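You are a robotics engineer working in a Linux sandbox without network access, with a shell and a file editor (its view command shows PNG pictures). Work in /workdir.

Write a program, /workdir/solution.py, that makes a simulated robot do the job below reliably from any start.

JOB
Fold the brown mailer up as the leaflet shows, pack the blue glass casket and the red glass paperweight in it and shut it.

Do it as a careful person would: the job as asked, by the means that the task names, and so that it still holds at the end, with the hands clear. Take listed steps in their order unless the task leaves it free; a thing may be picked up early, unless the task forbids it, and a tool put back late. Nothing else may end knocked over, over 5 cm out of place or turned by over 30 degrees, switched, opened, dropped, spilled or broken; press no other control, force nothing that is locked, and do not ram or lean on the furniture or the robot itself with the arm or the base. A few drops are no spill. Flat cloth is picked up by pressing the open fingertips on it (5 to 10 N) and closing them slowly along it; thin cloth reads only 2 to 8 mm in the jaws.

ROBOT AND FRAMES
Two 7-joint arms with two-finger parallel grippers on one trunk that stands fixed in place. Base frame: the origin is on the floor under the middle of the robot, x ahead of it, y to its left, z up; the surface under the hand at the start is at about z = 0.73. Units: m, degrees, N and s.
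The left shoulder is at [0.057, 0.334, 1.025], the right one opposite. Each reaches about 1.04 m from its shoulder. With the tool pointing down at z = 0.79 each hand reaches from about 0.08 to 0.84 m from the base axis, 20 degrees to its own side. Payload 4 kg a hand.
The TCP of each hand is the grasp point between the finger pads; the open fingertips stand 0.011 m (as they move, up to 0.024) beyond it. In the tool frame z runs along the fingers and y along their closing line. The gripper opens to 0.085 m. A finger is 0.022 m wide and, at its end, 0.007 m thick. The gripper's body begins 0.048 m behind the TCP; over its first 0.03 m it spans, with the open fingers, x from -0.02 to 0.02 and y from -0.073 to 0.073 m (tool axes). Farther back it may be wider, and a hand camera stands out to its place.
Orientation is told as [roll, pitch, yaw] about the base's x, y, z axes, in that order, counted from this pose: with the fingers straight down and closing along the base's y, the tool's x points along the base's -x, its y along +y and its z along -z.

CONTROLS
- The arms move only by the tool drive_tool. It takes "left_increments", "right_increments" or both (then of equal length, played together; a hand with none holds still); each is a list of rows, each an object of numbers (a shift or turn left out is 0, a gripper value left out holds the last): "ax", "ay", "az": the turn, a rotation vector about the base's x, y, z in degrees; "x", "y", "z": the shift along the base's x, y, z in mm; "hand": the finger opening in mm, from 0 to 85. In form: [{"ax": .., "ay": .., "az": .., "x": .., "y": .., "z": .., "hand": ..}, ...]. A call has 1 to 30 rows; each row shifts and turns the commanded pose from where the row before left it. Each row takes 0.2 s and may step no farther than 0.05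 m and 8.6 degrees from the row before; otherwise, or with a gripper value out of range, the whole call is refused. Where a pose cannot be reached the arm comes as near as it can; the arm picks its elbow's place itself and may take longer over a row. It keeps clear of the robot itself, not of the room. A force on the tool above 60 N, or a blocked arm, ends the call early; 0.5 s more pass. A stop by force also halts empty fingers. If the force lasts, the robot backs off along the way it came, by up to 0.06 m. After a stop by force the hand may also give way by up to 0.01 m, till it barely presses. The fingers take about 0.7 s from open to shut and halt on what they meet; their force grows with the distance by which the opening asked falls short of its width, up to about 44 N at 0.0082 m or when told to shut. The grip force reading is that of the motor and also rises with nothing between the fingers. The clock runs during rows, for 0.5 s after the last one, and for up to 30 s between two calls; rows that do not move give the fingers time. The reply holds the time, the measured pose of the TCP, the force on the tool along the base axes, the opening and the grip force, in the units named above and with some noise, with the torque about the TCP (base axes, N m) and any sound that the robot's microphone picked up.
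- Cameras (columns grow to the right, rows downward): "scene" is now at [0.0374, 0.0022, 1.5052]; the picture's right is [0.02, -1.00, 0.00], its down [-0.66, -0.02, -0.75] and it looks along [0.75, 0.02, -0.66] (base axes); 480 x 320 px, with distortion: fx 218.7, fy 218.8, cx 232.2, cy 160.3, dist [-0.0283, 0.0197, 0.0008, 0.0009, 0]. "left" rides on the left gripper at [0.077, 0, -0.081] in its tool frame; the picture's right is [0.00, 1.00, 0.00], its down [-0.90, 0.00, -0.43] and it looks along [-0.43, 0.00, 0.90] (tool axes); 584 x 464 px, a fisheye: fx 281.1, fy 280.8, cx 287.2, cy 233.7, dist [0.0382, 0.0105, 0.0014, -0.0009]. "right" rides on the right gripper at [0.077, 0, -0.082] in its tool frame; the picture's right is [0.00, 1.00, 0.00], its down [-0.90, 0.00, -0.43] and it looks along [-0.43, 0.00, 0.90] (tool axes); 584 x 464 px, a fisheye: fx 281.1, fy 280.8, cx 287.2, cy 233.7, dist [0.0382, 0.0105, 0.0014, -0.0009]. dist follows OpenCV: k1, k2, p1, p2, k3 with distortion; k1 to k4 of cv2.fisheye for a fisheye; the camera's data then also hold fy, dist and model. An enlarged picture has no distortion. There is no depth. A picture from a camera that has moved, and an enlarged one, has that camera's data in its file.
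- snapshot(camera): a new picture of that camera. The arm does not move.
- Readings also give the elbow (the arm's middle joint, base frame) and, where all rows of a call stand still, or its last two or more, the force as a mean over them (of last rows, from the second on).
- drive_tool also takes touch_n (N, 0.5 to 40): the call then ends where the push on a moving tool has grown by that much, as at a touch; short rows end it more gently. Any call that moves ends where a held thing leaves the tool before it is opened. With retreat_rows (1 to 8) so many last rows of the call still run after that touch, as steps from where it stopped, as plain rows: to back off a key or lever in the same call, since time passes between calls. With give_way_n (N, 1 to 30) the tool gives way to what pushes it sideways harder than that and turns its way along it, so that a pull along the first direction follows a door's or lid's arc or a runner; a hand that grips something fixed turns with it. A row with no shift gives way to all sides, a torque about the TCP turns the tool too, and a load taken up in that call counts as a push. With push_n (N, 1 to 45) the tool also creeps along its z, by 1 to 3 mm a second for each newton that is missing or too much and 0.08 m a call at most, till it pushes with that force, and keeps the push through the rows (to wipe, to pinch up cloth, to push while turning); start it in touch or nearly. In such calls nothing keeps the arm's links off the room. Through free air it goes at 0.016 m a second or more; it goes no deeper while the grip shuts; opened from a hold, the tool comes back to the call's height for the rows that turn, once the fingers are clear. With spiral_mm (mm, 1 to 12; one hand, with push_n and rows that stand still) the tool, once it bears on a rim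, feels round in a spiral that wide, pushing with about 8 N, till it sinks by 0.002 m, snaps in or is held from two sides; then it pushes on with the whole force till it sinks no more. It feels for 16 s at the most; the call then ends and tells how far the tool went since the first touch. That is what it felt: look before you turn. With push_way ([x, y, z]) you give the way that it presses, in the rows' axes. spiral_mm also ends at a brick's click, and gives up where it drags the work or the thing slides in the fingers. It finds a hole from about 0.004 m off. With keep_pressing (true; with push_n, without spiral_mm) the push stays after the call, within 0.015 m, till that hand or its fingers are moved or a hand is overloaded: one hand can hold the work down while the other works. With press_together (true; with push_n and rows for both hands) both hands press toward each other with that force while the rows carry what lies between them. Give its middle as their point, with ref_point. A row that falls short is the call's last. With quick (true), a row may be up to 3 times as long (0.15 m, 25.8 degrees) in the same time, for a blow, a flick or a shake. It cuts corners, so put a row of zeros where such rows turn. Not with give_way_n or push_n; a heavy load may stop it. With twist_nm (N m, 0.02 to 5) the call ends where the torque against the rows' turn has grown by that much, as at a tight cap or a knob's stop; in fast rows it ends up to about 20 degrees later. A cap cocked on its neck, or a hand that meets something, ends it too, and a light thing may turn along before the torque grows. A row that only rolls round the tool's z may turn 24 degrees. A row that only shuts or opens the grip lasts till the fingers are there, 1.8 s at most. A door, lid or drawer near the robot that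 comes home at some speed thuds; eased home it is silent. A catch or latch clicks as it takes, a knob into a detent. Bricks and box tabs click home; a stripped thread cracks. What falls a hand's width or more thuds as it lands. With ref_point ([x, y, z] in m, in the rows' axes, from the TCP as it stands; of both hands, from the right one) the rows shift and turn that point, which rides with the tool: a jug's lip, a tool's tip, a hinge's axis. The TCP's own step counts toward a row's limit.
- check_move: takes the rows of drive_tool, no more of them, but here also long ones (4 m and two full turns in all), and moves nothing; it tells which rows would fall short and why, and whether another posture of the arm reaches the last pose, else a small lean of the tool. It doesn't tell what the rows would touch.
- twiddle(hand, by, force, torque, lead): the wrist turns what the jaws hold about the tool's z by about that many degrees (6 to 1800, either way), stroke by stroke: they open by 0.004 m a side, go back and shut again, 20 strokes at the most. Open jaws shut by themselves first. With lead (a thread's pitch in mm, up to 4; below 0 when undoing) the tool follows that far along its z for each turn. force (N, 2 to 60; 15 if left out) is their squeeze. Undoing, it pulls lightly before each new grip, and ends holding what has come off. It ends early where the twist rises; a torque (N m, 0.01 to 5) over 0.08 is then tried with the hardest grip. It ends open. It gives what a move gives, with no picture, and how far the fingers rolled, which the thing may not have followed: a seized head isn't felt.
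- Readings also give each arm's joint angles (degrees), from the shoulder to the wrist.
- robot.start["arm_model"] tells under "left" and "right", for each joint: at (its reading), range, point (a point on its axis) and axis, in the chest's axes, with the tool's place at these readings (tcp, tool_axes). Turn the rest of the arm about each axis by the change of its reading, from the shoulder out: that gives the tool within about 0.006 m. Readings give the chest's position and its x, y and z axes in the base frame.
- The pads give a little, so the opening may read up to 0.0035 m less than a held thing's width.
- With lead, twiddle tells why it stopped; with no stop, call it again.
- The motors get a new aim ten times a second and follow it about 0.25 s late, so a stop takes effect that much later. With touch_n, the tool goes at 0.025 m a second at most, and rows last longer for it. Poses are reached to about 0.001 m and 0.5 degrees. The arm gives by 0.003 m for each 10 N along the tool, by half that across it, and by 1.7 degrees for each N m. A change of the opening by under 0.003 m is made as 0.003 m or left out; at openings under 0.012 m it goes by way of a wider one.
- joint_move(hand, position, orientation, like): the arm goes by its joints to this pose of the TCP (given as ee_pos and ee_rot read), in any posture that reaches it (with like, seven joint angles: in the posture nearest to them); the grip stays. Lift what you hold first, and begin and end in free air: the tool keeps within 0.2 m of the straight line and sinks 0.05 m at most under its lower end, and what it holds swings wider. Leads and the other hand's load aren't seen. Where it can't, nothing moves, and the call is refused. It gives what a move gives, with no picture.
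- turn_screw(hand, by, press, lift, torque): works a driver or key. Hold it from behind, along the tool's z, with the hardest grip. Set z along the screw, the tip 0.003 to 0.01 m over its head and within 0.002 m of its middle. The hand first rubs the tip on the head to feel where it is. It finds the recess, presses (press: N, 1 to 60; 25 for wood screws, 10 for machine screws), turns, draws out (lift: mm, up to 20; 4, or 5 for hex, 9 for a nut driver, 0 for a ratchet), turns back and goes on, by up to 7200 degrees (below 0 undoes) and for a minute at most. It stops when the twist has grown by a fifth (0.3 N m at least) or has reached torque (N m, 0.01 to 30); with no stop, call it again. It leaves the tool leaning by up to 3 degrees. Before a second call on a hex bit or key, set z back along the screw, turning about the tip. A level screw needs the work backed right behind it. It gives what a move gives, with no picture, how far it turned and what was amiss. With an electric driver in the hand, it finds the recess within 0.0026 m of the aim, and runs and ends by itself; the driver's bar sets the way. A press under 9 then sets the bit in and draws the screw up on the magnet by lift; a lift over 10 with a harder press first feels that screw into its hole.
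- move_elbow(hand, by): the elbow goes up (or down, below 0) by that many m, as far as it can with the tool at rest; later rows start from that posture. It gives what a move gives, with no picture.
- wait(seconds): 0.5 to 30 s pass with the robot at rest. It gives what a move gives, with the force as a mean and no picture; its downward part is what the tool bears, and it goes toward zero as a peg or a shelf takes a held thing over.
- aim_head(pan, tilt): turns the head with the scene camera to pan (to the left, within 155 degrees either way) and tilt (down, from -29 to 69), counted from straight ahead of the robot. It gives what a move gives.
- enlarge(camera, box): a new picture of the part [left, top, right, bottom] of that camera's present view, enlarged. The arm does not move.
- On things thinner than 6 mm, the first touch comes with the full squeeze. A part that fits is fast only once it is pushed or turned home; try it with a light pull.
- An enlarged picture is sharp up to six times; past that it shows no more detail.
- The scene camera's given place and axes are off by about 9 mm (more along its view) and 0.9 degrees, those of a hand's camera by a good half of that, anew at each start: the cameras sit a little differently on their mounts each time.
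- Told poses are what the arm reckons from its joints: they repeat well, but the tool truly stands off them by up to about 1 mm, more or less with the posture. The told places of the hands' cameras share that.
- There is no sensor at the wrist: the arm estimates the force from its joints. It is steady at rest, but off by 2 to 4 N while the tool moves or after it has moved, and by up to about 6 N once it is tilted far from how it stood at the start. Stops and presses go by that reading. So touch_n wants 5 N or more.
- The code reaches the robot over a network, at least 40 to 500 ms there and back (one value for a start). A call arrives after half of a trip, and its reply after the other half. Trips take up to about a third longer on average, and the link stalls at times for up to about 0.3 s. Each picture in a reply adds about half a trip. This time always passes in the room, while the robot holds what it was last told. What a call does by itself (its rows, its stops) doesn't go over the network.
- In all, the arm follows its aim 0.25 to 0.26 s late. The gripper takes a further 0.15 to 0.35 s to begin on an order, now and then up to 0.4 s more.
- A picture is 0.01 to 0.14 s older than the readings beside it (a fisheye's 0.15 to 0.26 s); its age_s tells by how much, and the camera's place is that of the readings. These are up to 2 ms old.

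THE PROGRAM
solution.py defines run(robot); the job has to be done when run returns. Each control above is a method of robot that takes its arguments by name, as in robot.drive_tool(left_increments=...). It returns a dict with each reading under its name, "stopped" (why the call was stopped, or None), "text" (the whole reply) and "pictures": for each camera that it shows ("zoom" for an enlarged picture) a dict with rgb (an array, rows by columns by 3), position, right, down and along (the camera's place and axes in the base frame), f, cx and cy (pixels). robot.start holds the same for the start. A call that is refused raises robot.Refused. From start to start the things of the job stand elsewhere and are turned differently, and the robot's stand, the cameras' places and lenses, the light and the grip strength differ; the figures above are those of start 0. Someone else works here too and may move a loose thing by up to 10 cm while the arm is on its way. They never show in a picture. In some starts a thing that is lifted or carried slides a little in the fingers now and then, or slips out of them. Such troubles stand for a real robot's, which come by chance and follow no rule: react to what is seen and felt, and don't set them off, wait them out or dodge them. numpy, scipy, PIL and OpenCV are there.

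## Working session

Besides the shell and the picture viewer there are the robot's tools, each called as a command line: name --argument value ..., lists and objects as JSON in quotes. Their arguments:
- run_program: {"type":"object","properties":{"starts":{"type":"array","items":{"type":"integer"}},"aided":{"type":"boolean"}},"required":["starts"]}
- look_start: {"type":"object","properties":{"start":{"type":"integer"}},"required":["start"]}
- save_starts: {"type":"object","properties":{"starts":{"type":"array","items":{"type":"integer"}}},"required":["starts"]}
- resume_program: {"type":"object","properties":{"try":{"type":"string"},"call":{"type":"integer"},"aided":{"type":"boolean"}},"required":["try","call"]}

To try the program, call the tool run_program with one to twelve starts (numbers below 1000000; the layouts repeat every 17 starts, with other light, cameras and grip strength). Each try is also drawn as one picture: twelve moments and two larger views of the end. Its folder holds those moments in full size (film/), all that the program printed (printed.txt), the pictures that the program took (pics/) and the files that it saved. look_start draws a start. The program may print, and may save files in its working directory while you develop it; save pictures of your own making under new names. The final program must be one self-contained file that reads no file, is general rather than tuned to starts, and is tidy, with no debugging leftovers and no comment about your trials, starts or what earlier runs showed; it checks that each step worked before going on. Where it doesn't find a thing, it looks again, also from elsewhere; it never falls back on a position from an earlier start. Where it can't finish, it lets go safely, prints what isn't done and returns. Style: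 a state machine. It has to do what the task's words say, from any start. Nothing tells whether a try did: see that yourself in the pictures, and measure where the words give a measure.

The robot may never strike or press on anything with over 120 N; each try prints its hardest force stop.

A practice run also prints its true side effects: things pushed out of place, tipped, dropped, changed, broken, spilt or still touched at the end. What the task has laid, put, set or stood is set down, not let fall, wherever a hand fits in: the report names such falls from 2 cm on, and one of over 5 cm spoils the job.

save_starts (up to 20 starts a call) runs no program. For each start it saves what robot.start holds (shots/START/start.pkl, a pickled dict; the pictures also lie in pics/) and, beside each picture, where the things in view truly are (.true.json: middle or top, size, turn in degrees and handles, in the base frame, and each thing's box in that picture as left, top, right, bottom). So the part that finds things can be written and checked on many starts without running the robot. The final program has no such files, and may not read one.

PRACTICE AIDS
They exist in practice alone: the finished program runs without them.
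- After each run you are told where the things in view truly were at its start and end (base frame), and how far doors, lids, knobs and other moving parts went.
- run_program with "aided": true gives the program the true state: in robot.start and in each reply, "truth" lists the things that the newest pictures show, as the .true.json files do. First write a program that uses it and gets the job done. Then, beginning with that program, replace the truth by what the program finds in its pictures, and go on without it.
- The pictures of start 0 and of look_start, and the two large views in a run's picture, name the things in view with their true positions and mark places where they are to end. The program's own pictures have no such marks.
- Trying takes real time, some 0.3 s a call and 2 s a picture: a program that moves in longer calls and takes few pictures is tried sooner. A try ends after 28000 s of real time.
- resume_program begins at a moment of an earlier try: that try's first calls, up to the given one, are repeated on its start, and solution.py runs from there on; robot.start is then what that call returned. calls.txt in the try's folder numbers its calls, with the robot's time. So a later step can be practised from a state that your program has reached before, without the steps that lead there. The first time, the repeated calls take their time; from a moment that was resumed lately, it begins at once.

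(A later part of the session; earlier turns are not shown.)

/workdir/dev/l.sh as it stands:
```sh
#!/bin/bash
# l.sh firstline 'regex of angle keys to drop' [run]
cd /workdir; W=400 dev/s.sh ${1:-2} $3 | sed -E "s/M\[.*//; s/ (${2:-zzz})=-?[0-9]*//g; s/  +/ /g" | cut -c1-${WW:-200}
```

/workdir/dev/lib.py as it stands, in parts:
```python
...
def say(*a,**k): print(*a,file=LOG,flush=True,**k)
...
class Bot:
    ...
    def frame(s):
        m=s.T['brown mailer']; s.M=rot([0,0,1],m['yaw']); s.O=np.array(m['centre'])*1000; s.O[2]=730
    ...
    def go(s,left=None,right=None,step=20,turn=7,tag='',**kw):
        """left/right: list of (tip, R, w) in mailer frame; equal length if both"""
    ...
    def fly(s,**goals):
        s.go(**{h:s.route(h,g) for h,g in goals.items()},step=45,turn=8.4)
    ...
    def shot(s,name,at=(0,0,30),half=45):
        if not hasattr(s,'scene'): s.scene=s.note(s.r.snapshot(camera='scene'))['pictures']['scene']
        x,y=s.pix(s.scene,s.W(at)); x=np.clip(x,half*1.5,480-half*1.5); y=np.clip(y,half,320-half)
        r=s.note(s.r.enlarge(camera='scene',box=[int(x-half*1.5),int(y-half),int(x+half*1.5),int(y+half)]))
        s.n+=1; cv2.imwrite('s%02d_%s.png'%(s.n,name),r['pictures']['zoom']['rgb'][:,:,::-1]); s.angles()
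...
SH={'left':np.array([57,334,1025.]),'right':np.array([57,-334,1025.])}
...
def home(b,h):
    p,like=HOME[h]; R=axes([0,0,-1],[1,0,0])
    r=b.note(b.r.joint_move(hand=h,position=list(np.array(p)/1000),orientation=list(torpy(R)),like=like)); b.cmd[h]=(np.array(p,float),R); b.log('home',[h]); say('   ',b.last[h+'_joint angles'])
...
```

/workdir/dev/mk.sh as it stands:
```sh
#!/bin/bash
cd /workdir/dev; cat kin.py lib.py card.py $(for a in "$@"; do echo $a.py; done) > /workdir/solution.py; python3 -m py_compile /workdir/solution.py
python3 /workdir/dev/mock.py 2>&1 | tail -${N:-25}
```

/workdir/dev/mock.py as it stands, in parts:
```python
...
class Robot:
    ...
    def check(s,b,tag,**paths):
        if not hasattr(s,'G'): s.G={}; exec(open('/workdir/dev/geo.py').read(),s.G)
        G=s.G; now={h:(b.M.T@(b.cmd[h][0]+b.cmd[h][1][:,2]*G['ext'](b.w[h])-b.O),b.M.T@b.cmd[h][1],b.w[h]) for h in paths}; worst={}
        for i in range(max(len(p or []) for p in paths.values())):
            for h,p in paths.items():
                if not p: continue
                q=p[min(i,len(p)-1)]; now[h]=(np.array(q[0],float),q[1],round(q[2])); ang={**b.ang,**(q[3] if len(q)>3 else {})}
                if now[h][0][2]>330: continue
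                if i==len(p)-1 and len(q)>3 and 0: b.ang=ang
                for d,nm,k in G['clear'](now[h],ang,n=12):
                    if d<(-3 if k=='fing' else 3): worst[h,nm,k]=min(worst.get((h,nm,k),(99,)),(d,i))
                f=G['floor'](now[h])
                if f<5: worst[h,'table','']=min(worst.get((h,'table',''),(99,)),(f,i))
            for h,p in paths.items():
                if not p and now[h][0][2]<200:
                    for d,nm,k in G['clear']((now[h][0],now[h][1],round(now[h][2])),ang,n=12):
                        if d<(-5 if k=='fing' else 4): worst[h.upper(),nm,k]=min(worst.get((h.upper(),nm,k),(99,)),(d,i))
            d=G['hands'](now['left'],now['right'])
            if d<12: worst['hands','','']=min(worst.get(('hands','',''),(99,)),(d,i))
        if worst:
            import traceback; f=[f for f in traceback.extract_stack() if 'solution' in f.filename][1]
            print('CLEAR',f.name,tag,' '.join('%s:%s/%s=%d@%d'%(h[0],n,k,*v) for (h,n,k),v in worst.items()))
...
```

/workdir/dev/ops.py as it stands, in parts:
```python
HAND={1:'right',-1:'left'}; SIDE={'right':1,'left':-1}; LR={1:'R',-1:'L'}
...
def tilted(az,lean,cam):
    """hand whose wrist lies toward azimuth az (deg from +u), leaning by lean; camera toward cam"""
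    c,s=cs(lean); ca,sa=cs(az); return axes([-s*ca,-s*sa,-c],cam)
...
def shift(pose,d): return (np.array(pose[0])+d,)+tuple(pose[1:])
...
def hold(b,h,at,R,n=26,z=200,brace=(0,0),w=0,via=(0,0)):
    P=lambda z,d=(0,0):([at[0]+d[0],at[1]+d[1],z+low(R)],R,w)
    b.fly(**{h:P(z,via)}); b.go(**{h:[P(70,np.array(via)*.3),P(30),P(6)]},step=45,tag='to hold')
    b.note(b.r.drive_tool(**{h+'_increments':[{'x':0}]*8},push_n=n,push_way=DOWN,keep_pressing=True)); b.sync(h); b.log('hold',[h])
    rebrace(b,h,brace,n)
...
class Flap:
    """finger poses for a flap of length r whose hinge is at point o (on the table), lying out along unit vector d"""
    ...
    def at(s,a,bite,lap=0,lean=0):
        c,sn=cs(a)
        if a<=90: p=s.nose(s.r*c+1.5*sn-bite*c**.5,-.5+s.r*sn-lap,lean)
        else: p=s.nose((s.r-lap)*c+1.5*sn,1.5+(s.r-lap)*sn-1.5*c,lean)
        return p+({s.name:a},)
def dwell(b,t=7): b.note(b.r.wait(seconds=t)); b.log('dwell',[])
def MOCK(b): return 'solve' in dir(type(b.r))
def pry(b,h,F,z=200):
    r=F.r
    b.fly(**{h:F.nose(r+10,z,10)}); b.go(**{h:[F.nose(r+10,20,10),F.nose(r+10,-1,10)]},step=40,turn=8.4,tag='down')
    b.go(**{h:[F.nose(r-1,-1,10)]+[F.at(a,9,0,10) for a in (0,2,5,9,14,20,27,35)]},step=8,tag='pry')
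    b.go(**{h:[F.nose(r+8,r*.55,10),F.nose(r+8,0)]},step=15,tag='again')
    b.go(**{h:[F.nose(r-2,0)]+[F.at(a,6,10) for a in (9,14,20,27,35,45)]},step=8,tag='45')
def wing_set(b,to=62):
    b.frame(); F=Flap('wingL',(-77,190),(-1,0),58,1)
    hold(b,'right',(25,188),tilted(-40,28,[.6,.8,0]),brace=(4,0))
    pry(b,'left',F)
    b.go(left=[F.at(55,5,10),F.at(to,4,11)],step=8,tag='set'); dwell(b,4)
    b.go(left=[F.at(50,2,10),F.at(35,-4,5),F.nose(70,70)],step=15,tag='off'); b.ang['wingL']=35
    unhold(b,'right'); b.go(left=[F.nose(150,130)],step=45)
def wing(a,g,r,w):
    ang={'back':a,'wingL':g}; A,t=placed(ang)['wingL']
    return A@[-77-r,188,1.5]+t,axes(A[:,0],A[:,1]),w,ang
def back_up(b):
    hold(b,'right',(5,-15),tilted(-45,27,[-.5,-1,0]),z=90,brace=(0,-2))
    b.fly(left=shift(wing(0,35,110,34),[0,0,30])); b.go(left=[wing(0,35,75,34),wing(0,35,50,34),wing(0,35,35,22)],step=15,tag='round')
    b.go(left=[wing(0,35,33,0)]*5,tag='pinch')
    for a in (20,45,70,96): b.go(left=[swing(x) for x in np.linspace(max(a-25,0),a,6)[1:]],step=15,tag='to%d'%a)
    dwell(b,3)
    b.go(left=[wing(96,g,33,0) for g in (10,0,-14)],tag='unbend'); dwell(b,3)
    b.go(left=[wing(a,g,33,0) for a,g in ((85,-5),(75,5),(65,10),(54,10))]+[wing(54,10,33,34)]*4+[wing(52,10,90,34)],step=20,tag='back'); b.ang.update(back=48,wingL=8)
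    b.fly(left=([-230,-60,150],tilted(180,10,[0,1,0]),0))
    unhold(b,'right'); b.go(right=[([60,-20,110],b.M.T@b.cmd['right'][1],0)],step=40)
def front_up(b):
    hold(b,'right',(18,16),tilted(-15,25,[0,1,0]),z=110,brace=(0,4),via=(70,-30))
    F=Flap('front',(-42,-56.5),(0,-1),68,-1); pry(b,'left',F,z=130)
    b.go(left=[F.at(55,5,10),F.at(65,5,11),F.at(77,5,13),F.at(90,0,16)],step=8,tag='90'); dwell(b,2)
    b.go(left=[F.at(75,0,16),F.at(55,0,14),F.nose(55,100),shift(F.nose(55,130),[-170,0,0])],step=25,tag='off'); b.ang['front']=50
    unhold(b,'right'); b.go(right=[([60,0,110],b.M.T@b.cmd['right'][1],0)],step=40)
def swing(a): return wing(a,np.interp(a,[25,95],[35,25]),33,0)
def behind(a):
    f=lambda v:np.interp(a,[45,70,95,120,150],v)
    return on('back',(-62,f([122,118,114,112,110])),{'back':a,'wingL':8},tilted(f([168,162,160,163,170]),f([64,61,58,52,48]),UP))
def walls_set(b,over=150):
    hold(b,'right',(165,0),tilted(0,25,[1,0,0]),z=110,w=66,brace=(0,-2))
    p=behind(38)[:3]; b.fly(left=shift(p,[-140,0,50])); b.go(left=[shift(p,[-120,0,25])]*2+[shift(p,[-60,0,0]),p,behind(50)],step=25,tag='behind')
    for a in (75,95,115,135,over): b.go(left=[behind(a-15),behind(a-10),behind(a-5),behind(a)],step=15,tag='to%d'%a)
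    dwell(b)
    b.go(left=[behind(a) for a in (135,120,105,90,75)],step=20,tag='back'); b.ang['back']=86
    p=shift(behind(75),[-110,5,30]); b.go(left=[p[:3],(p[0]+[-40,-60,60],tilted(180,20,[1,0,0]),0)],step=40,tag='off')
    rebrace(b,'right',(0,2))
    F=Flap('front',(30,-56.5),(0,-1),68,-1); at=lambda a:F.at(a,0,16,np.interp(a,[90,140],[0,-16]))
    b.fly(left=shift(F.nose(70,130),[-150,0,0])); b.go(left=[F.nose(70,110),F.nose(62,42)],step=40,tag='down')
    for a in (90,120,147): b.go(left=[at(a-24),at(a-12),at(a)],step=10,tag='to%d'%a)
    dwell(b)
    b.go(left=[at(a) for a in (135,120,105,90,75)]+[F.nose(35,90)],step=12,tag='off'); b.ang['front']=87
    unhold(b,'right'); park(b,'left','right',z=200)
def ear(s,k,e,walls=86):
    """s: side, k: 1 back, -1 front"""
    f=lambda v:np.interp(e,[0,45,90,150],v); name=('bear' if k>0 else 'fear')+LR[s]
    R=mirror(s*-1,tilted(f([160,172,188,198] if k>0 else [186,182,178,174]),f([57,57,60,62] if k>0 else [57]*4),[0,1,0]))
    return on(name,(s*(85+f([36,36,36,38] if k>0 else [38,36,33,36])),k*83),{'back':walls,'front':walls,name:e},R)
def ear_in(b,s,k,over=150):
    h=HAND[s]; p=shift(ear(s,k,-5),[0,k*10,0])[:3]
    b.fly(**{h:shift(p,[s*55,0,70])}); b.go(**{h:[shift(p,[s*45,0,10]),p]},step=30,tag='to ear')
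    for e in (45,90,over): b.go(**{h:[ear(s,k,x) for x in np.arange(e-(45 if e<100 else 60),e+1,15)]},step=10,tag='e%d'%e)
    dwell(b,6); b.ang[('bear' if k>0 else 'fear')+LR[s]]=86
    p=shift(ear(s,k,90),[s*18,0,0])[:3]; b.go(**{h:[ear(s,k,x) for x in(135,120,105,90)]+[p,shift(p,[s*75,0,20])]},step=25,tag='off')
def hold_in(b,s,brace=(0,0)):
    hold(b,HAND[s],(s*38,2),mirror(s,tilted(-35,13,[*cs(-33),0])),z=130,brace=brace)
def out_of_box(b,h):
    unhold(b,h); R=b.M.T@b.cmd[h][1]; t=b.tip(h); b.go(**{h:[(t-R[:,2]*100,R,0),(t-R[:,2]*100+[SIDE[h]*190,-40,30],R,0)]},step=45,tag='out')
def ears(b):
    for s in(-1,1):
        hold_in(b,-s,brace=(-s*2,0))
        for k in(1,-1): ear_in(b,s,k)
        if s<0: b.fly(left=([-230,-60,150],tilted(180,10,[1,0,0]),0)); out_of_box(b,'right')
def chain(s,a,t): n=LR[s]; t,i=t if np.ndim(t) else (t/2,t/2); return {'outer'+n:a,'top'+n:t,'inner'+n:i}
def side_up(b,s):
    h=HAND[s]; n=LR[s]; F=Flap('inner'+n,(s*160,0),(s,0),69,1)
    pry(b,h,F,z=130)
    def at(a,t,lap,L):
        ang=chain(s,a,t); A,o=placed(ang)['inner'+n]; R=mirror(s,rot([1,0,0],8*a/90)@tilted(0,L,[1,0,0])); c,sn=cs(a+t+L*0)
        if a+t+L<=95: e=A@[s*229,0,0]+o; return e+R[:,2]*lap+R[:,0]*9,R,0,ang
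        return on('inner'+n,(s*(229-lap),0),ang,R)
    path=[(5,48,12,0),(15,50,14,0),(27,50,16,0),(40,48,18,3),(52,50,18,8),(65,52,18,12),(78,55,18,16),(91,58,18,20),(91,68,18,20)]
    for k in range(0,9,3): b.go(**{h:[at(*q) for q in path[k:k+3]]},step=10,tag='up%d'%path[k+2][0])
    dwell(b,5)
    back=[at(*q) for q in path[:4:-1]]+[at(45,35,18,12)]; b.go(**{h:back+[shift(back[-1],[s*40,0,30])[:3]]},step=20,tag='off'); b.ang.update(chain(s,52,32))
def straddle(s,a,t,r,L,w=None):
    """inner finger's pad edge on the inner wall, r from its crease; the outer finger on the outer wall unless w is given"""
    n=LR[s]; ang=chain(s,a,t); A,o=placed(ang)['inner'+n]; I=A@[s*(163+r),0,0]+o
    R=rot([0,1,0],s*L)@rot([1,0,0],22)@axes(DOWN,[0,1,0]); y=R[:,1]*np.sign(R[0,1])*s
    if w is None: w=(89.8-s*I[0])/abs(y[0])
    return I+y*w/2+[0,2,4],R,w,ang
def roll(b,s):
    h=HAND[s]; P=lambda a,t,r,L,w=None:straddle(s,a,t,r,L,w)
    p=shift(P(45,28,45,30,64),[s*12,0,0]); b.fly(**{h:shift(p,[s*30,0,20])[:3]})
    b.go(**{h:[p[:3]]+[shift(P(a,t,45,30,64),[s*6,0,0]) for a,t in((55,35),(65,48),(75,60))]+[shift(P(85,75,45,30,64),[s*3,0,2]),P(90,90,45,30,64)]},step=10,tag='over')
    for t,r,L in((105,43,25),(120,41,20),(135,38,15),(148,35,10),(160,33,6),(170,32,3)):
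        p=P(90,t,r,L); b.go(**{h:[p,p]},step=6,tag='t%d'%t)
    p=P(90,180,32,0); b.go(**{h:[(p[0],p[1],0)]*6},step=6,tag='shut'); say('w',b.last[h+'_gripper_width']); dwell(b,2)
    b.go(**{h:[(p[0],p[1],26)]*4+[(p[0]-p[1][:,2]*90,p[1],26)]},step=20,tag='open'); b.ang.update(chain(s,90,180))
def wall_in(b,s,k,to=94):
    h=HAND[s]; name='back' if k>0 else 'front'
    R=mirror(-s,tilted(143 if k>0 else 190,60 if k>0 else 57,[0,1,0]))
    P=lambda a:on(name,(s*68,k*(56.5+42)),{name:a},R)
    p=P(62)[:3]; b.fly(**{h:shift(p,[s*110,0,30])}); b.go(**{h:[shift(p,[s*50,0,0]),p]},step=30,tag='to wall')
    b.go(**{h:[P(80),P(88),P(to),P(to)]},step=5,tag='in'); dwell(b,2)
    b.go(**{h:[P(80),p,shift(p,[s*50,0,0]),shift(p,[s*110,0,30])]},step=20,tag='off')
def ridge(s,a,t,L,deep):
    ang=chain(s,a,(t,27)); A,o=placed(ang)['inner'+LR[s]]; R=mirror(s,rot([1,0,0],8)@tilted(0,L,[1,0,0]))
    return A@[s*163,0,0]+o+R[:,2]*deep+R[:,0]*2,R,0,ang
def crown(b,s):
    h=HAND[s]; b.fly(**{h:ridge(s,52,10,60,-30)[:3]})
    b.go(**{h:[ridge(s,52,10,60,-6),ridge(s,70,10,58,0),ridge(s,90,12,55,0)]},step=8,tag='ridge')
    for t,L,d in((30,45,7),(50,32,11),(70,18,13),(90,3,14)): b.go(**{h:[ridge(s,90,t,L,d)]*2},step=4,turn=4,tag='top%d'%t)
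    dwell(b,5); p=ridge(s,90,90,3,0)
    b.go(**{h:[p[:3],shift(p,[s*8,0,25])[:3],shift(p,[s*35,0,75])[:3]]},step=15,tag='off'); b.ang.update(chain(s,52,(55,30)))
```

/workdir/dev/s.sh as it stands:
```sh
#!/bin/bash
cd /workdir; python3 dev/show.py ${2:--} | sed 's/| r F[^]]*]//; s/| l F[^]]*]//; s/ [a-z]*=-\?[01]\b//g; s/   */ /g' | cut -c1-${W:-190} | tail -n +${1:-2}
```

```bash
cd /workdir/dev; cat > e15.py <<'E'
def run(robot):
    b=Bot(robot); b.frame(); b.w['left']=0
    F=Flap('front',(30,-56.5),(0,-1),68,-1); at=lambda a:F.at(a,0,16,np.interp(a,[90,140],[0,-16]))
    off=lambda:b.go(left=[at(a) for a in (135,120,105,90,75)],step=12,tag='off')
    for top,t in((147,7),(147,25),(156,7),(165,7),(175,7)):
        b.go(left=[at(a) for a in (90,105,120,135,top)],step=10,tag='to%d'%top); dwell(b,t); b.go(left=[at(top)],tag='f'); off()
    dwell(b,30)
E
cat kin.py lib.py card.py ops.py e15.py > ../solution.py
```

```text
(no output)
```

resume_program --try "030_start5" --call 65 --aided true

```text
start 5: the program ran to its end; ended at 301 s after 21 calls; force stops 0; side effects: post box right inner is still touched; picture: runs/038_start5/film.png
truly, at the start (base frame, m): brown mailer middle [0.465, 0.213, 0.731], turned -93.0 degrees; blue glass casket middle [0.581, -0.246, 0.752], turned -134.0 degrees; brown mailer inside top [0.469, 0.213, 0.733], turned -93.0 degrees; red glass paperweight middle [0.513, -0.166, 0.75], turned 124.0 degrees; brown mailer left back ear middle [0.561, 0.318, 0.731], turned to 0.0 degrees (shut 90.0, open 0.0); brown mailer left wall top middle [0.475, 0.373, 0.731], turned to 0.0 degrees (shut 90.0, open 0.0); brown mailer left lid wing middle [0.65, 0.304, 0.731], turned to 0.0 degrees (shut 90.0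, open 0.0); brown mailer left inner wall middle [0.477, 0.409, 0.731], turned to 0.0 degrees (shut 90.0, open 0.0); brown mailer left outer wall middle [0.473, 0.335, 0.731], turned to -0.0 degrees (shut 90.0, open 0.0); brown mailer back wall middle [0.556, 0.208, 0.731], turned to -0.0 degrees (shut 90.0, open 0.0); brown mailer lid middle [0.645, 0.202, 0.731], turned to -0.0 degrees (shut 90.0, open 0.0); brown mailer left front ear middle [0.383, 0.328, 0.731], turned to -0.0 degrees (shut 90.0, open 0.0); brown mailer tuck flap middle [0.729, 0.197, 0.731], turned to -0.0 degrees (shut 90.0, open 0.0); brown mailer right inner wall middle [0.454, 0.017, 0.731], turned to 0.0 degrees (shut 90.0, open 0.0); order board middle [0.552, -0.212, 0.735], turned -140.0 degrees; brown mailer front wall middle [0.375, 0.218, 0.731], turned to 0.0 degrees (shut 90.0, open 0.0)
truly, at the end (base frame, m): brown mailer middle [0.465, 0.207, 0.732], turned -97.0 degrees; blue glass casket middle [0.581, -0.246, 0.752], turned -134.0 degrees; brown mailer inside top [0.469, 0.207, 0.733], turned -97.0 degrees; red glass paperweight middle [0.513, -0.166, 0.75], turned 124.0 degrees; brown mailer right wall top middle [0.446, 0.049, 0.731], turned to -1.0 degrees (shut 90.0, open 0.0); brown mailer right inner wall middle [0.442, 0.012, 0.731], turned to 1.2 degrees (shut 90.0, open 0.0); brown mailer right outer wall middle [0.45, 0.086, 0.732], turned to -0.0 degrees (shut 90.0, open 0.0); brown mailer front wall middle [0.413, 0.213, 0.765], turned to 97.2 degrees (shut 90.0, open 0.0); brown mailer right front ear middle [0.383, 0.113, 0.766], turned to -43.7 degrees (shut 90.0, open 0.0); brown mailer right back ear middle [0.513, 0.091, 0.764], turned to -0.5 degrees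 (shut 90.0, open 0.0); brown mailer right lid wing middle [0.528, 0.097, 0.853], turned to 0.2 degrees (shut 90.0, open 0.0); brown mailer left front ear middle [0.408, 0.318, 0.766], turned to -43.7 degrees (shut 90.0, open 0.0); brown mailer back wall middle [0.526, 0.2, 0.765], turned to 80.6 degrees (shut 90.0, open 0.0); brown mailer lid middle [0.54, 0.198, 0.853], turned to 0.4 degrees (shut 90.0, open 0.0); brown mailer left outer wall middle [0.479, 0.329, 0.732], turned to -0.0 degrees (shut 90.0, open 0.0); brown mailer left lid wing middle [0.539, 0.298, 0.855], turned to 32.0 degrees (shut 90.0, open 0.0)
truly, parts that move: brown mailer left back ear turns from 90 (shut) to 0 (open) degrees: 0 at the start, -14.1 to 8.3 on the way, -0.5 at the end; brown mailer left wall top turns from 90 (shut) to 0 (open) degrees: 0 at the start, -0.1 to 0 on the way, -0 at the end; brown mailer left lid wing turns from 90 (shut) to 0 (open) degrees: 0 at the start, 0 to 65.3 on the way, 32 at the end; brown mailer left inner wall turns from 90 (shut) to 0 (open) degrees: 0 at the start, 0 to 0 on the way, -0 at the end; brown mailer left outer wall turns from 90 (shut) to 0 (open) degrees: -0 at the start, -0 to 0.3 on the way, -0 at the end; brown mailer back wall turns from 90 (shut) to 0 (open) degrees: -0 at the start, -0 to 142.9 on the way, 80.6 at the end; brown mailer lid turns from 90 (shut) to 0 (open) degrees: -0 at the start, -0 to 3.5 on the way, 0.4 at the end; brown mailer left front ear turns from 90 (shut) to 0 (open) degrees: -0 at the start, -77.5 to 0.1 on the way, -43.7 at the end
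```

```bash
cd /workdir; dev/l.sh 2 'llw|bw'
```

```text
to147 t=184 | l tip[ 30.4 -25.8 32.5] F[-1. -9.5 14.1] ERR[ 0.3 -1.6 4.5] fw=140 lfe=-5 rfe=-5 
dwell t=192 fw=143 lfe=-13 rfe=-13 
f t=193 | l tip[ 30.1 -24.2 30.8] F[-1.1 -5. 8.3] fw=143 lfe=-13 rfe=-13 
off t=195 | l tip[ 29.8 -86. 49.1] F[-0.6 1.8 0.9] fw=84 
to147 t=198 | l tip[ 30.3 -26.4 31.7] F[-0.1 -7.8 12. ] ERR[ 0.2 -2.3 3.7] fw=140 lfe=-5 rfe=-5 
dwell t=224 fw=143 lfe=-13 rfe=-13 
f t=224 | l tip[ 30.3 -24.6 29.9] F[ 0.1 -4.4 8.1] fw=143 lfe=-13 rfe=-13 
off t=227 | l tip[ 30.1 -85.4 48.8] F[-2. 0.4 1.3] fw=85 
to156 t=230 | l tip[ 30.4 -21.1 29.6] F[-3.1 -8.3 21.5] ERR[ 0.4 -1.3 8.5] fw=142 lfe=-8 rfe=-8 
dwell t=237 fw=148 lfe=-26 rfe=-26 
f t=238 | l tip[ 30.5 -18.1 25.8] F[-2.1 -1.9 12.1] ERR[0.4 1.7 4.7] fw=148 lfe=-27 rfe=-27 
off t=241 | l tip[ 30.6 -85.6 48.4] F[-0.2 2.4 0.7] fw=88 lfe=-11 rfe=-11 
to165 t=244 | l tip[ 31.1 -22.4 23.9] F[ -1.2 -17.2 30.4] ERR[ 0.9 -5.4 10.4] fw=147 lfe=-19 rfe=-19 
dwell t=252 fw=158 lfe=-63 rfe=-63 
f t=253 | l tip[ 31.3 -17.6 15.8] F[-0.2 -4.1 10. ] fw=158 lfe=-64 rfe=-64 
off t=255 | l tip[ 30.2 -86.2 48.6] F[-0.3 0.9 0.6] fw=94 lfe=-32 rfe=-32 
to175 t=259 | l tip[ 30.3 -21.1 16.4] F[ -2.1 -18.1 35.4] ERR[ 0.2 -6. 11.8] fw=156 lfe=-46 rfe=-46 
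dwell t=266 fw=162 lfe=-78 rfe=-78 
f t=268 | l tip[ 30.5 -18.7 11.8] F[ -1.7 -11.8 25.5] ERR[ 0.3 -3.4 7.3] fw=162 lfe=-78 rfe=-78 
off t=270 | l tip[ 29.7 -85.9 48.3] F[-0.5 1.8 1. ] fw=97 lfe=-44 rfe=-44 
dwell t=301 fw=97 lfe=-44 rfe=-44 
```

```bash
cd /workdir/dev
python3 - <<'E'
s=open('ops.py').read()
i=s.index('def roll(b,s):'); j=s.index('def wall_in')
s=s[:i]+'''def roll(b,s):
    h=HAND[s]; P=lambda a,t,r,L,w=None:straddle(s,a,t,r,L,w)
    p=shift(P(50,(38,15),45,30,64),[s*8,0,0]); b.fly(**{h:shift(p,[s*25,0,20])[:3]})
    b.go(**{h:[p[:3]]+[shift(P(a,t,45,30,64),[s*4,0,0]) for a,t in((60,(48,22)),(70,(52,25)),(80,(56,28)))]+[P(90,(60,30),45,30,64)]},step=10,tag='over')
    for q in(((70,35),43,25),((78,42),41,20),((85,50),38,15)),(((88,60),35,10),((88,72),33,6),((88,82),32,3)):
        b.go(**{h:[P(90,*x) for x in q for _ in range(3)]},step=6,tag='i%d'%q[2][0][1])
    p=P(90,180,32,0); b.ang.update(chain(s,90,180)); b.go(**{h:[(p[0],p[1],0)]*6},step=6,tag='shut'); say('w',b.last[h+'_gripper_width']); dwell(b,2)
    b.go(**{h:[(p[0],p[1],26)]*4+[(p[0]-p[1][:,2]*90,p[1],26)]},step=20,tag='open')
'''+s[j:]
s=s.replace("((30,45,7),(50,32,11),(70,18,13),(90,3,14))","((30,45,7),(50,30,11),(75,10,14),(95,-8,17))").replace("dwell(b,5); p=ridge(s,90,90,3,0)","dwell(b,4); p=ridge(s,90,90,-4,0)")
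s=s.replace("def walls_set(b,over=150):","def walls_set(b,over=160):").replace("for a in (75,95,115,135,over):","for a in (75,95,115,135,150,over):").replace("[45,70,95,120,150],v)","[45,70,95,120,150],v)")
s=s.replace("for a in (90,120,147):","for a in (90,120,147,158):")
s=s.replace("p=shift(ear(s,k,-5),[0,k*10,0])[:3]","p=shift(ear(s,k,-22),[0,k*8,0])[:3]").replace("[shift(p,[s*45,0,10]),p]},step=30,tag='to ear')","[shift(p,[s*45,0,10]),p,ear(s,k,-15)]},step=30,tag='to ear')")
s=s.replace("def pry(b,h,F,z=200):","def pry(b,h,F,z=200,bite=9):").replace("[F.at(a,9,0,10) for a in (0,2,5,9,14,20,27,35)]","[F.at(a,bite,0,10) for a in (0,2,5,9,14,20,27,35)]")
s=s.replace("pry(b,'left',F,z=130)","pry(b,'left',F,z=130,bite=13)").replace("brace=(0,4),via=(70,-30)","brace=(0,6),via=(70,-30)")
s=s.replace("        if s<0: b.fly(left=([-230,-60,150]","        if s>0: wall_in(b,1,-1,92); wall_in(b,1,1,92)\n        if s<0: b.fly(left=([-230,-60,150]")
s=s.replace("def dwell(b,t=7)","def dwell(b,t=6)").replace("dwell(b,6); b.ang[('bear'","dwell(b,4); b.ang[('bear'")
s=s.replace("    dwell(b,5)\n    back=","    dwell(b,3)\n    back=")
open('ops.py','w').write(s)
E
cat > e13.py <<'E'
def run(robot):
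    b=Bot(robot); b.frame()
    for h in SH: home(b,h)
    wing_set(b); back_up(b); front_up(b); walls_set(b)
    ears(b); b.frame(); side_up(b,1); crown(b,1); roll(b,1)
    b.fly(right=([260,-60,170],tilted(0,10,[0,1,0]),0)); out_of_box(b,'left'); b.shot('rolled',(0,0,60),40)
E
N=60 ./mk.sh ops e13 | sed 's/ L:bearL.link=3@0//' | grep -E '=|UNR|mock' | cut -c1-170
```

```text
CLEAR wing_set 45 l:wingL/fing=-6@1
CLEAR wing_set set l:wingL/fing=-4@0
CLEAR front_up 45 l:front/fing=-7@1
CLEAR front_up 90 l:front/fing=-4@0
CLEAR walls_set behind l:wingL/body=-20@4 l:wingL/link=-9@3 l:bearL/link=-7@4 l:wingL/cam=-1@3 l:wingL/fing=-9@4 l:back/fing=-6@4 l:lid/fing=-6@4 l:bearL/fing=-5@4
CLEAR walls_set to75 l:wingL/body=-20@0 l:wingL/link=-13@1 l:wingL/fing=-7@0 l:back/fing=-6@0 l:bearL/link=-5@0 l:lid/fing=-5@0 l:wingL/cam=-5@0 l:bearL/fing=-4@0
CLEAR walls_set to95 l:wingL/link=-11@0 l:wingL/body=-8@0 l:back/fing=-4@0 l:wingL/fing=-4@0 l:bearL/link=-3@0 l:wingL/cam=0@0
CLEAR walls_set to115 l:wingL/link=-7@0 l:bearL/link=-1@0 l:wingL/body=2@0
CLEAR walls_set back l:wingL/link=-12@4 l:bearL/link=-4@4 l:wingL/body=-11@4 l:wingL/cam=-5@4 l:back/fing=-4@4 l:lid/fing=-4@4 l:wingL/fing=-4@4
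CLEAR ears  R:front/link=3@0
CLEAR ears to ear R:front/link=3@0
CLEAR ears off R:front/link=3@4
CLEAR ears  R:front/link=3@0
CLEAR ears to ear R:front/link=3@0 l:fearL/fing=-4@2
CLEAR ears off R:front/link=3@4
CLEAR ears  R:front/link=3@0
CLEAR ears  L:front/link=3@0
CLEAR ears to ear L:front/link=3@0
CLEAR ears off L:front/link=3@4
CLEAR ears  L:front/link=3@0
CLEAR ears to ear L:front/link=3@0 r:fearR/fing=-4@2
CLEAR ears off L:front/link=3@4
CLEAR ears  L:front/link=3@0
CLEAR ears to wall L:front/link=3@0
CLEAR ears in L:front/link=-1@2
CLEAR ears off L:front/link=3@1
CLEAR ears  L:front/link=3@0
CLEAR ears to wall L:front/link=3@0
CLEAR ears in L:front/link=3@0 L:lid/link=1@2 L:wingL/link=3@2
CLEAR ears off L:front/link=3@0
CLEAR side_up  L:front/link=3@0
CLEAR side_up down L:front/link=3@0
CLEAR side_up pry L:front/link=3@0
CLEAR side_up again L:front/link=3@0
CLEAR side_up 45 L:front/link=3@0 r:innerR/fing=-7@1
CLEAR side_up up27 L:front/link=3@0
CLEAR side_up up65 L:front/link=3@0
CLEAR side_up up91 L:front/link=3@0
CLEAR side_up off L:front/link=3@0
CLEAR crown  L:front/link=3@0
CLEAR crown ridge L:front/link=3@0
CLEAR crown top30 r:innerR/fing=-6@0 r:topR/fing=-6@0 r:outerR/fing=-5@0 L:front/link=3@0
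CLEAR crown top50 r:innerR/fing=-6@0 r:outerR/fing=-6@0 r:topR/fing=-6@0 L:front/link=3@0
CLEAR crown top75 r:innerR/fing=-7@0 r:outerR/fing=-7@0 r:topR/fing=-7@0 L:front/link=3@0
CLEAR crown top95 r:topR/fing=-8@0 r:innerR/fing=-7@0 r:outerR/fing=-7@0 L:front/link=3@0
CLEAR crown off L:front/link=3@0
CLEAR roll  L:front/link=3@0
CLEAR roll over L:front/link=3@0
CLEAR roll i50 L:front/link=3@0
CLEAR roll i82 L:front/link=3@0 r:outerR/link=1@6 r:topR/link=1@6
CLEAR roll shut r:bearR/fing=-5@0 r:fearR/fing=-5@0 r:innerR/fing=-5@0 r:outerR/fing=-5@0 r:topR/fing=-5@0 r:innerR/link=-1@0 r:outerR/link=-1@0 r:topR/link=-1@0 r:fearR/
CLEAR roll open L:front/link=3@0
CLEAR fly  L:front/link=3@0
mock ok 157 calls 322 s
```

```bash
cd /workdir/dev; python3 - <<'E'
s=open('ops.py').read()
s=s.replace("""    b.go(left=[wing(96,g,33,0) for g in (10,0,-14)],tag='unbend'); dwell(b,3)
    b.go(left=[wing(a,g,33,0) for a,g in ((85,-5),(75,5),(65,10),(54,10))]+[wing(54,10,33,34)]*4+[wing(52,10,90,34)],step=20,tag='back'); b.ang.update(back=48,wingL=8)
""","""    b.go(left=[swing(a) for a in (85,75,65,54)]+[wing(54,31,33,34)]*4+[wing(52,31,90,34)],step=20,tag='back'); b.ang.update(back=48,wingL=33)
""")
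s=s.replace("{'back':a,'wingL':8},tilted(f([168","{'back':a,'wingL':33},tilted(f([168")
s=s.replace("""    p=shift(behind(75),[-110,5,30]); b.go(left=[p[:3],(p[0]+[-40,-60,60],tilted(180,20,[1,0,0]),0)],step=40,tag='off')
""","""    p=shift(behind(75),[-110,5,30]); b.go(left=[p[:3]],step=40,tag='off'); wing_flat(b)
""")
s=s.replace("def walls_set(","""def wing_flat(b,a=87):
    b.fly(left=wing(a,32,100,44)); b.go(left=[wing(a,32,60,44),wing(a,32,35,44)]+[wing(a,32,35,0)]*5,step=15,tag='pinch')
    b.go(left=[wing(a,g,35,0) for g in (22,12,2,-10)],step=8,tag='unbend'); dwell(b,4); b.ang['wingL']=0
    b.go(left=[wing(a,0,35,0)]+[wing(a,0,35,34)]*4+[wing(a,0,90,34)],step=20,tag='let go'); b.fly(left=([-230,-60,150],tilted(180,10,[0,1,0]),0))
def walls_set(""")
s=s.replace("hold(b,HAND[s],(s*38,2)","hold(b,HAND[s],(s*38,3)")
open('ops.py','w').write(s)
s=open('mock.py').read()
s=s.replace("if d<(-3 if k=='fing' else 3)","if d<(-7 if k=='fing' else 2)").replace("if d<(-5 if k=='fing' else 4)","if d<(-5 if k=='fing' else 1)")
open('mock.py','w').write(s)
E
N=60 ./mk.sh ops e13 | cut -c1-170
```

```text
CLEAR walls_set behind l:bearL/link=-7@4 l:wingL/body=-7@4 l:wingL/link=-7@4 l:wingL/cam=1@3
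CLEAR walls_set to75 l:bearL/link=-5@0 l:wingL/link=-5@0 l:wingL/body=-2@0
CLEAR walls_set to95 l:bearL/link=-3@0 l:wingL/link=0@0
CLEAR walls_set to115 l:bearL/link=-1@0
CLEAR walls_set back l:bearL/link=-4@4 l:wingL/link=-1@4
CLEAR ears in L:front/link=0@2
CLEAR ears in L:lid/link=0@2
CLEAR crown top95 r:topR/fing=-8@0
CLEAR roll i82 r:outerR/link=1@6 r:topR/link=1@6
CLEAR roll shut r:innerR/link=-1@0 r:outerR/link=-1@0 r:topR/link=-1@0
mock ok 161 calls 330 s
```

run_program --starts '[5]' --aided true

```text
start 5: the program ran to its end; ended at 435 s after 163 calls; force stops 0; side effects: none; picture: runs/039_start5/film.png
truly, at the start (base frame, m): brown mailer middle [0.465, 0.213, 0.731], turned -93.0 degrees; blue glass casket middle [0.581, -0.246, 0.752], turned -134.0 degrees; brown mailer inside top [0.469, 0.213, 0.733], turned -93.0 degrees; red glass paperweight middle [0.513, -0.166, 0.75], turned 124.0 degrees; brown mailer left back ear middle [0.561, 0.318, 0.731], turned to 0.0 degrees (shut 90.0, open 0.0); brown mailer left wall top middle [0.475, 0.373, 0.731], turned to 0.0 degrees (shut 90.0, open 0.0); brown mailer left lid wing middle [0.65, 0.304, 0.731], turned to 0.0 degrees (shut 90.0, open 0.0); brown mailer left inner wall middle [0.477, 0.409, 0.731], turned to 0.0 degrees (shut 90.0, open 0.0); brown mailer left outer wall middle [0.473, 0.335, 0.731], turned to -0.0 degrees (shut 90.0, open 0.0); brown mailer back wall middle [0.556, 0.208, 0.731], turned to -0.0 degrees (shut 90.0, open 0.0); brown mailer lid middle [0.645, 0.202, 0.731], turned to -0.0 degrees (shut 90.0, open 0.0); brown mailer left front ear middle [0.383, 0.328, 0.731], turned to -0.0 degrees (shut 90.0, open 0.0); brown mailer tuck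 flap middle [0.729, 0.197, 0.731], turned to -0.0 degrees (shut 90.0, open 0.0); brown mailer right inner wall middle [0.454, 0.017, 0.731], turned to 0.0 degrees (shut 90.0, open 0.0); order board middle [0.552, -0.212, 0.735], turned -140.0 degrees; brown mailer front wall middle [0.375, 0.218, 0.731], turned to 0.0 degrees (shut 90.0, open 0.0)
truly, at the end (base frame, m): brown mailer middle [0.454, 0.208, 0.731], turned -96.0 degrees; blue glass casket middle [0.581, -0.246, 0.752], turned -134.0 degrees; brown mailer inside top [0.458, 0.208, 0.733], turned -96.0 degrees; red glass paperweight middle [0.513, -0.166, 0.75], turned 124.0 degrees; brown mailer left inner wall middle [0.473, 0.404, 0.732], turned to -0.0 degrees (shut 90.0, open 0.0); brown mailer left lid wing middle [0.53, 0.303, 0.854], turned to 1.3 degrees (shut 90.0, open 0.0); brown mailer right wall top middle [0.442, 0.079, 0.788], turned to 54.8 degrees (shut 90.0, open 0.0); brown mailer left wall top middle [0.47, 0.367, 0.732], turned to 0.1 degrees (shut 90.0, open 0.0); brown mailer right inner wall middle [0.445, 0.109, 0.809], turned to 41.3 degrees (shut 90.0, open 0.0); brown mailer left front ear middle [0.429, 0.298, 0.766], turned to 85.4 degrees (shut 90.0, open 0.0); brown mailer right lid wing middle [0.511, 0.1, 0.854], turned to 0.2 degrees (shut 90.0, open 0.0); brown mailer left outer wall middle [0.466, 0.33, 0.732], turned to 0.0 degrees (shut 90.0, open 0.0); brown mailer left back ear middle [0.497, 0.292, 0.766], turned to 84.4 degrees (shut 90.0, open 0.0); brown mailer right outer wall middle [0.444, 0.099, 0.758], turned to 51.8 degrees (shut 90.0, open 0.0); brown mailer right front ear middle [0.413, 0.125, 0.766], turned to 85.5 degrees (shut 90.0, open 0.0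); brown mailer right back ear middle [0.48, 0.118, 0.766], turned to 84.0 degrees (shut 90.0, open 0.0)
truly, parts that move: brown mailer left back ear turns from 90 (shut) to 0 (open) degrees: 0 at the start, -37 to 146.6 on the way, 84.4 at the end; brown mailer left wall top turns from 90 (shut) to 0 (open) degrees: 0 at the start, 0 to 0.1 on the way, 0.1 at the end; brown mailer left lid wing turns from 90 (shut) to 0 (open) degrees: 0 at the start, -10 to 64.5 on the way, 1.3 at the end; brown mailer left inner wall turns from 90 (shut) to 0 (open) degrees: 0 at the start, 0 to 0 on the way, -0 at the end; brown mailer left outer wall turns from 90 (shut) to 0 (open) degrees: -0 at the start, -0 to 1.1 on the way, 0 at the end; brown mailer back wall turns from 90 (shut) to 0 (open) degrees: -0 at the start, -0 to 150.7 on the way, 85 at the end; brown mailer lid turns from 90 (shut) to 0 (open) degrees: -0 at the start, -0.4 to 2.3 on the way, 0.6 at the end; brown mailer left front ear turns from 90 (shut) to 0 (open) degrees: -0 at the start, -36.1 to 149.4 on the way, 85.4 at the end
```

```bash
cd /workdir; dev/l.sh 24 'zz' | sed -E 's/ [lr][bf]e=8[3-7]//g; s/ llw=3[0-9]//' | grep -vE '^(to hold|hold|to ear|e45|e90|off|down|to75|to95|to115)'
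```

```text
to120 t=196 | l tip[ 29.4 -43.9 44.7] F[-1.1 -4.6 1.5] bw=86 fw=119 rbe=-16 
to147 t=197 | l tip[ 29.6 -27.6 32. ] F[-0.9 -9. 13.6] ERR[-0.4 -3.4 4. ] bw=86 fw=140 lbe=-16 lfe=-5 rbe=-16 rfe=-5 
to158 t=199 | l tip[ 29.3 -23.2 28.9] F[ -2.4 -13.1 27.8] ERR[-0.7 -3.9 9.6] bw=86 fw=144 lbe=-16 lfe=-11 rbe=-16 rfe=-11 
dwell t=206 bw=86 fw=151 lbe=-16 lfe=-36 rbe=-16 rfe=-36 
up t=214 | l tip[ 28.1 -103.9 198.3] F[-1.3 0.6 -0.2] | r tip[163. 1.9 200. ] F[-1. -2.1 -0.4] bw=86 fw=88 lfe=-16 rbe=-16 rfe=-16 
brace t=232 | r tip[38. 2.6 4.5] F[ 2.9 -1.4 25.1] bw=86 fw=88 lbe=-16 lfe=-16 rbe=-16 rfe=-16 
e150 t=244 | l tip[-52.8 26.3 23.4] F[-2.3 -3.1 1.8] bw=82 fw=88 lbe=146 lfe=-16 rbe=-16 rfe=-16 
dwell t=249 bw=81 fw=88 lbe=147 lfe=-16 rbe=-16 rfe=-16 
e150 t=261 | l tip[-56.3 -30.2 23.8] F[-2.8 0. 0.6] bw=81 fw=82 lfe=149 rbe=-16 rfe=-16 
dwell t=266 bw=81 fw=82 lfe=149 rbe=-16 rfe=-16 
out t=276 | r tip[251.7 -55.2 142.3] F[-0.5 -0.7 0.3] rbe=-16 rfe=-16 
brace t=290 | l tip[-36.4 1.5 4.4] F[-0.7 0. 25.9] bw=81 fw=80 rbe=-16 rfe=-16 
e150 t=307 | r tip[52.1 28.4 25.3] F[ 2.1 -4.2 0.8] bw=80 fw=80 rbe=146 rfe=-16 
dwell t=312 bw=79 fw=80 rbe=146 rfe=-16 
e150 t=325 | r tip[ 55.6 -29.2 26. ] F[ 0. -1.1 1.4] bw=78 fw=82 rfe=149 
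dwell t=330 bw=78 fw=80 rfe=148 
to wall t=336 | r tip[ 68.4 -87.9 32.9] F[-0.4 -3.5 -0.1] bw=78 fw=80 
in t=338 | r tip[ 66.1 -67.5 42.7] F[ 0.9 -5.7 -1.6] bw=78 fw=92 
dwell t=341 bw=78 fw=92 
to wall t=349 | r tip[66.3 86.1 30.8] F[ 1.5 -2.6 -1.7] bw=78 fw=89 
in t=351 | r tip[62.5 65.3 41.5] F[ 0.4 -1.7 -1.7] bw=92 fw=89 
dwell t=354 bw=92 fw=89 
pry t=366 | r tip[226.6 0. 40.7] F[11.6 -2.9 5. ] ERR[ 6.1 0.3 -0.4] bw=88 fw=89 riw=20 rwt=14 
again t=368 | r tip[247.3 -0.1 0.2] F[ 0. -1.4 1.9] bw=88 fw=89 riw=5 
45 t=371 | r tip[216.3 0. 38.1] F[ 4.3 -2. 1.6] bw=88 fw=89 riw=34 rwt=15 
up27 t=373 | r tip[177.3 0.8 85.5] F[ 0.7 -0.9 1.4] bw=88 fw=89 riw=37 row=26 rwt=16 
up65 t=376 | r tip[104.7 1.4 111.8] F[ 0.2 -2.2 0.7] bw=87 fw=88 riw=33 row=68 rwt=14 
up91 t=378 | r tip[39. 2.3 93.6] F[ 2.7 -0.1 2.8] bw=86 fw=88 rbe=90 rfe=90 riw=44 row=90 rwt=25 
dwell t=382 bw=86 fw=88 rbe=90 rfe=90 riw=44 row=90 rwt=25 
ridge t=391 | r tip[87.8 0.9 74. ] F[ 0.1 -3.4 -0.3] bw=86 fw=87 rbe=90 rfe=90 riw=23 row=90 rwt=11 
top30 t=392 | r tip[84.1 1.2 73.7] F[10.5 -5.5 9. ] bw=85 fw=87 rbe=100 rfe=107 riw=23 row=91 rwt=31 
top50 t=394 | r tip[80.9 1.7 72.5] F[10. -7.5 15.4] ERR[1.4 0.4 7.6] bw=85 fw=87 rbe=104 rfe=114 riw=23 row=91 rwt=58 
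top75 t=396 | r tip[79.8 2.6 70.8] F[10.6 -8.3 22.6] ERR[-1.1 0.8 12.1] bw=85 fw=86 rbe=106 rfe=117 riw=21 row=91 rwt=80 
top95 t=398 | r tip[79.9 2.8 70.6] F[ 5.1 -4.4 24.6] ERR[-4.8 0.5 16.8] bw=85 fw=87 rbe=105 rfe=117 riw=10 row=91 rwt=87 
dwell t=403 bw=85 fw=87 rbe=104 rfe=116 riw=10 row=91 rwt=88 
over t=413 | r tip[63.1 2.5 61.2] F[ 1.3 -3.1 2.4] bw=84 fw=86 rbe=89 rfe=89 riw=27 row=87 rwt=65 
i50 t=416 | r tip[69.6 3. 43. ] F[ 2.8 -2.2 3.6] bw=84 fw=86 rbe=90 rfe=90 riw=40 row=90 rwt=92 
left tool i82
i82 t=420 | r tip[79.3 1.5 42.3] F[-2.5 -0.6 -1.2] bw=85 fw=86 rbe=89 rfe=89 riw=69 row=89 rwt=94 
shut t=422 | r tip[79.6 1.1 42.7] F[-4.5 -0.8 0.1] ERR[-5. -1. 1.3] bw=85 fw=86 rbe=89 rfe=89 riw=72 row=89 rwt=92 
w 0.0179
dwell t=424 bw=85 fw=86 rbe=89 rfe=89 riw=72 row=89 rwt=92 
open t=427 | r tip[ 84.7 -31.7 125.4] F[ 2.3 -1.7 0.7] bw=85 fw=86 riw=41 row=52 rwt=55 
out t=434 | l tip[-244.7 -54.6 151. ] F[-0.9 -1. 1.5] riw=41 row=52 rwt=55 
 riw=41 row=52 rwt=55 
```

```bash
cd /workdir/dev; cat > e15.py <<'E'
def run(robot):
    b=Bot(robot); b.frame(); s=1; h='right'; P=lambda a,t,r,L,w=None:straddle(s,a,t,r,L,w)
    b.ang={'back':82,'front':84,'wingL':8,**{k+n:86 for k in('bear','fear') for n in 'LR'},**chain(1,52,(44,23))}
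    for t,r,L in(((90,58),42,10),((90,68),42,6),((85,80),38,3),((80,92),33,1),((80,99),30,0)):
        p=P(90,t,r,L); b.go(**{h:[p,p,p]},step=6,tag='i%d'%t[1]); say('w',b.last[h+'_gripper_width'])
    p=P(90,180,28,0); b.go(**{h:[(p[0],p[1],0)]*6},step=6,tag='shut'); say('w',b.last[h+'_gripper_width'])
    p=shift(p,[0,0,-10]); b.go(**{h:[(p[0],p[1],0)]*3},step=3,tag='down'); dwell(b,2)
    b.go(**{h:[(p[0],p[1],14)]*4},tag='ease')
    b.go(**{h:[(p[0],p[1],26)]*4+[(p[0]-p[1][:,2]*90,p[1],26)]},step=20,tag='open')
E
cat kin.py lib.py card.py ops.py e15.py > ../solution.py;  grep -n ' 41[56]\.' ../runs/039*/calls.txt
```

```text
153:153 415.9 s drive_tool
```

resume_program --try "039_start5" --call 153 --aided true

```text
start 5: the program ran to its end; ended at 439 s after 12 calls; force stops 0; side effects: post box is still touched; picture: runs/040_start5/film.png
truly, at the start (base frame, m): brown mailer middle [0.465, 0.213, 0.731], turned -93.0 degrees; blue glass casket middle [0.581, -0.246, 0.752], turned -134.0 degrees; brown mailer inside top [0.469, 0.213, 0.733], turned -93.0 degrees; red glass paperweight middle [0.513, -0.166, 0.75], turned 124.0 degrees; brown mailer left back ear middle [0.561, 0.318, 0.731], turned to 0.0 degrees (shut 90.0, open 0.0); brown mailer left wall top middle [0.475, 0.373, 0.731], turned to 0.0 degrees (shut 90.0, open 0.0); brown mailer left lid wing middle [0.65, 0.304, 0.731], turned to 0.0 degrees (shut 90.0, open 0.0); brown mailer left inner wall middle [0.477, 0.409, 0.731], turned to 0.0 degrees (shut 90.0, open 0.0); brown mailer left outer wall middle [0.473, 0.335, 0.731], turned to -0.0 degrees (shut 90.0, open 0.0); brown mailer back wall middle [0.556, 0.208, 0.731], turned to -0.0 degrees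 (shut 90.0, open 0.0); brown mailer lid middle [0.645, 0.202, 0.731], turned to -0.0 degrees (shut 90.0, open 0.0); brown mailer left front ear middle [0.383, 0.328, 0.731], turned to -0.0 degrees (shut 90.0, open 0.0); brown mailer tuck flap middle [0.729, 0.197, 0.731], turned to -0.0 degrees (shut 90.0, open 0.0); brown mailer right inner wall middle [0.454, 0.017, 0.731], turned to 0.0 degrees (shut 90.0, open 0.0); order board middle [0.552, -0.212, 0.735], turned -140.0 degrees; brown mailer front wall middle [0.375, 0.218, 0.731], turned to 0.0 degrees (shut 90.0, open 0.0)
truly, at the end (base frame, m): brown mailer middle [0.456, 0.208, 0.731], turned -95.0 degrees; blue glass casket middle [0.581, -0.246, 0.752], turned -134.0 degrees; brown mailer inside top [0.46, 0.208, 0.733], turned -95.0 degrees; red glass paperweight middle [0.513, -0.166, 0.75], turned 124.0 degrees; brown mailer left front ear middle [0.431, 0.298, 0.766], turned to 85.4 degrees (shut 90.0, open 0.0); brown mailer left back ear middle [0.498, 0.292, 0.766], turned to 84.4 degrees (shut 90.0, open 0.0); brown mailer front wall middle [0.398, 0.214, 0.765], turned to 86.5 degrees (shut 90.0, open 0.0); brown mailer back wall middle [0.515, 0.203, 0.766], turned to 85.2 degrees (shut 90.0, open 0.0); brown mailer right wall top middle [0.448, 0.123, 0.8], turned to 75.7 degrees (shut 90.0, open 0.0); brown mailer left outer wall middle [0.468, 0.33, 0.732], turned to 0.1 degrees (shut 90.0, open 0.0); brown mailer right front ear middle [0.415, 0.127, 0.766], turned to 89.5 degrees (shut 90.0, open 0.0); brown mailer right lid wing middle [0.512, 0.1, 0.854], turned to 0.2 degrees (shut 90.0, open 0.0); brown mailer right inner wall middle [0.448, 0.127, 0.768], turned to 103.5 degrees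 (shut 90.0, open 0.0); brown mailer right outer wall middle [0.448, 0.12, 0.766], turned to 89.7 degrees (shut 90.0, open 0.0); brown mailer left wall top middle [0.471, 0.367, 0.732], turned to 0.1 degrees (shut 90.0, open 0.0); brown mailer lid middle [0.522, 0.202, 0.854], turned to 0.6 degrees (shut 90.0, open 0.0)
truly, parts that move: brown mailer left back ear turns from 90 (shut) to 0 (open) degrees: 0 at the start, -37 to 146.6 on the way, 84.4 at the end; brown mailer left wall top turns from 90 (shut) to 0 (open) degrees: 0 at the start, 0 to 0.1 on the way, 0.1 at the end; brown mailer left lid wing turns from 90 (shut) to 0 (open) degrees: 0 at the start, -10 to 64.5 on the way, 1.3 at the end; brown mailer left inner wall turns from 90 (shut) to 0 (open) degrees: 0 at the start, 0 to 0 on the way, -0 at the end; brown mailer left outer wall turns from 90 (shut) to 0 (open) degrees: -0 at the start, -0 to 1.1 on the way, 0.1 at the end; brown mailer back wall turns from 90 (shut) to 0 (open) degrees: -0 at the start, -0 to 150.7 on the way, 85.2 at the end; brown mailer lid turns from 90 (shut) to 0 (open) degrees: -0 at the start, -0.4 to 2.3 on the way, 0.6 at the end; brown mailer left front ear turns from 90 (shut) to 0 (open) degrees: -0 at the start, -36.1 to 149.4 on the way, 85.4 at the end
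```

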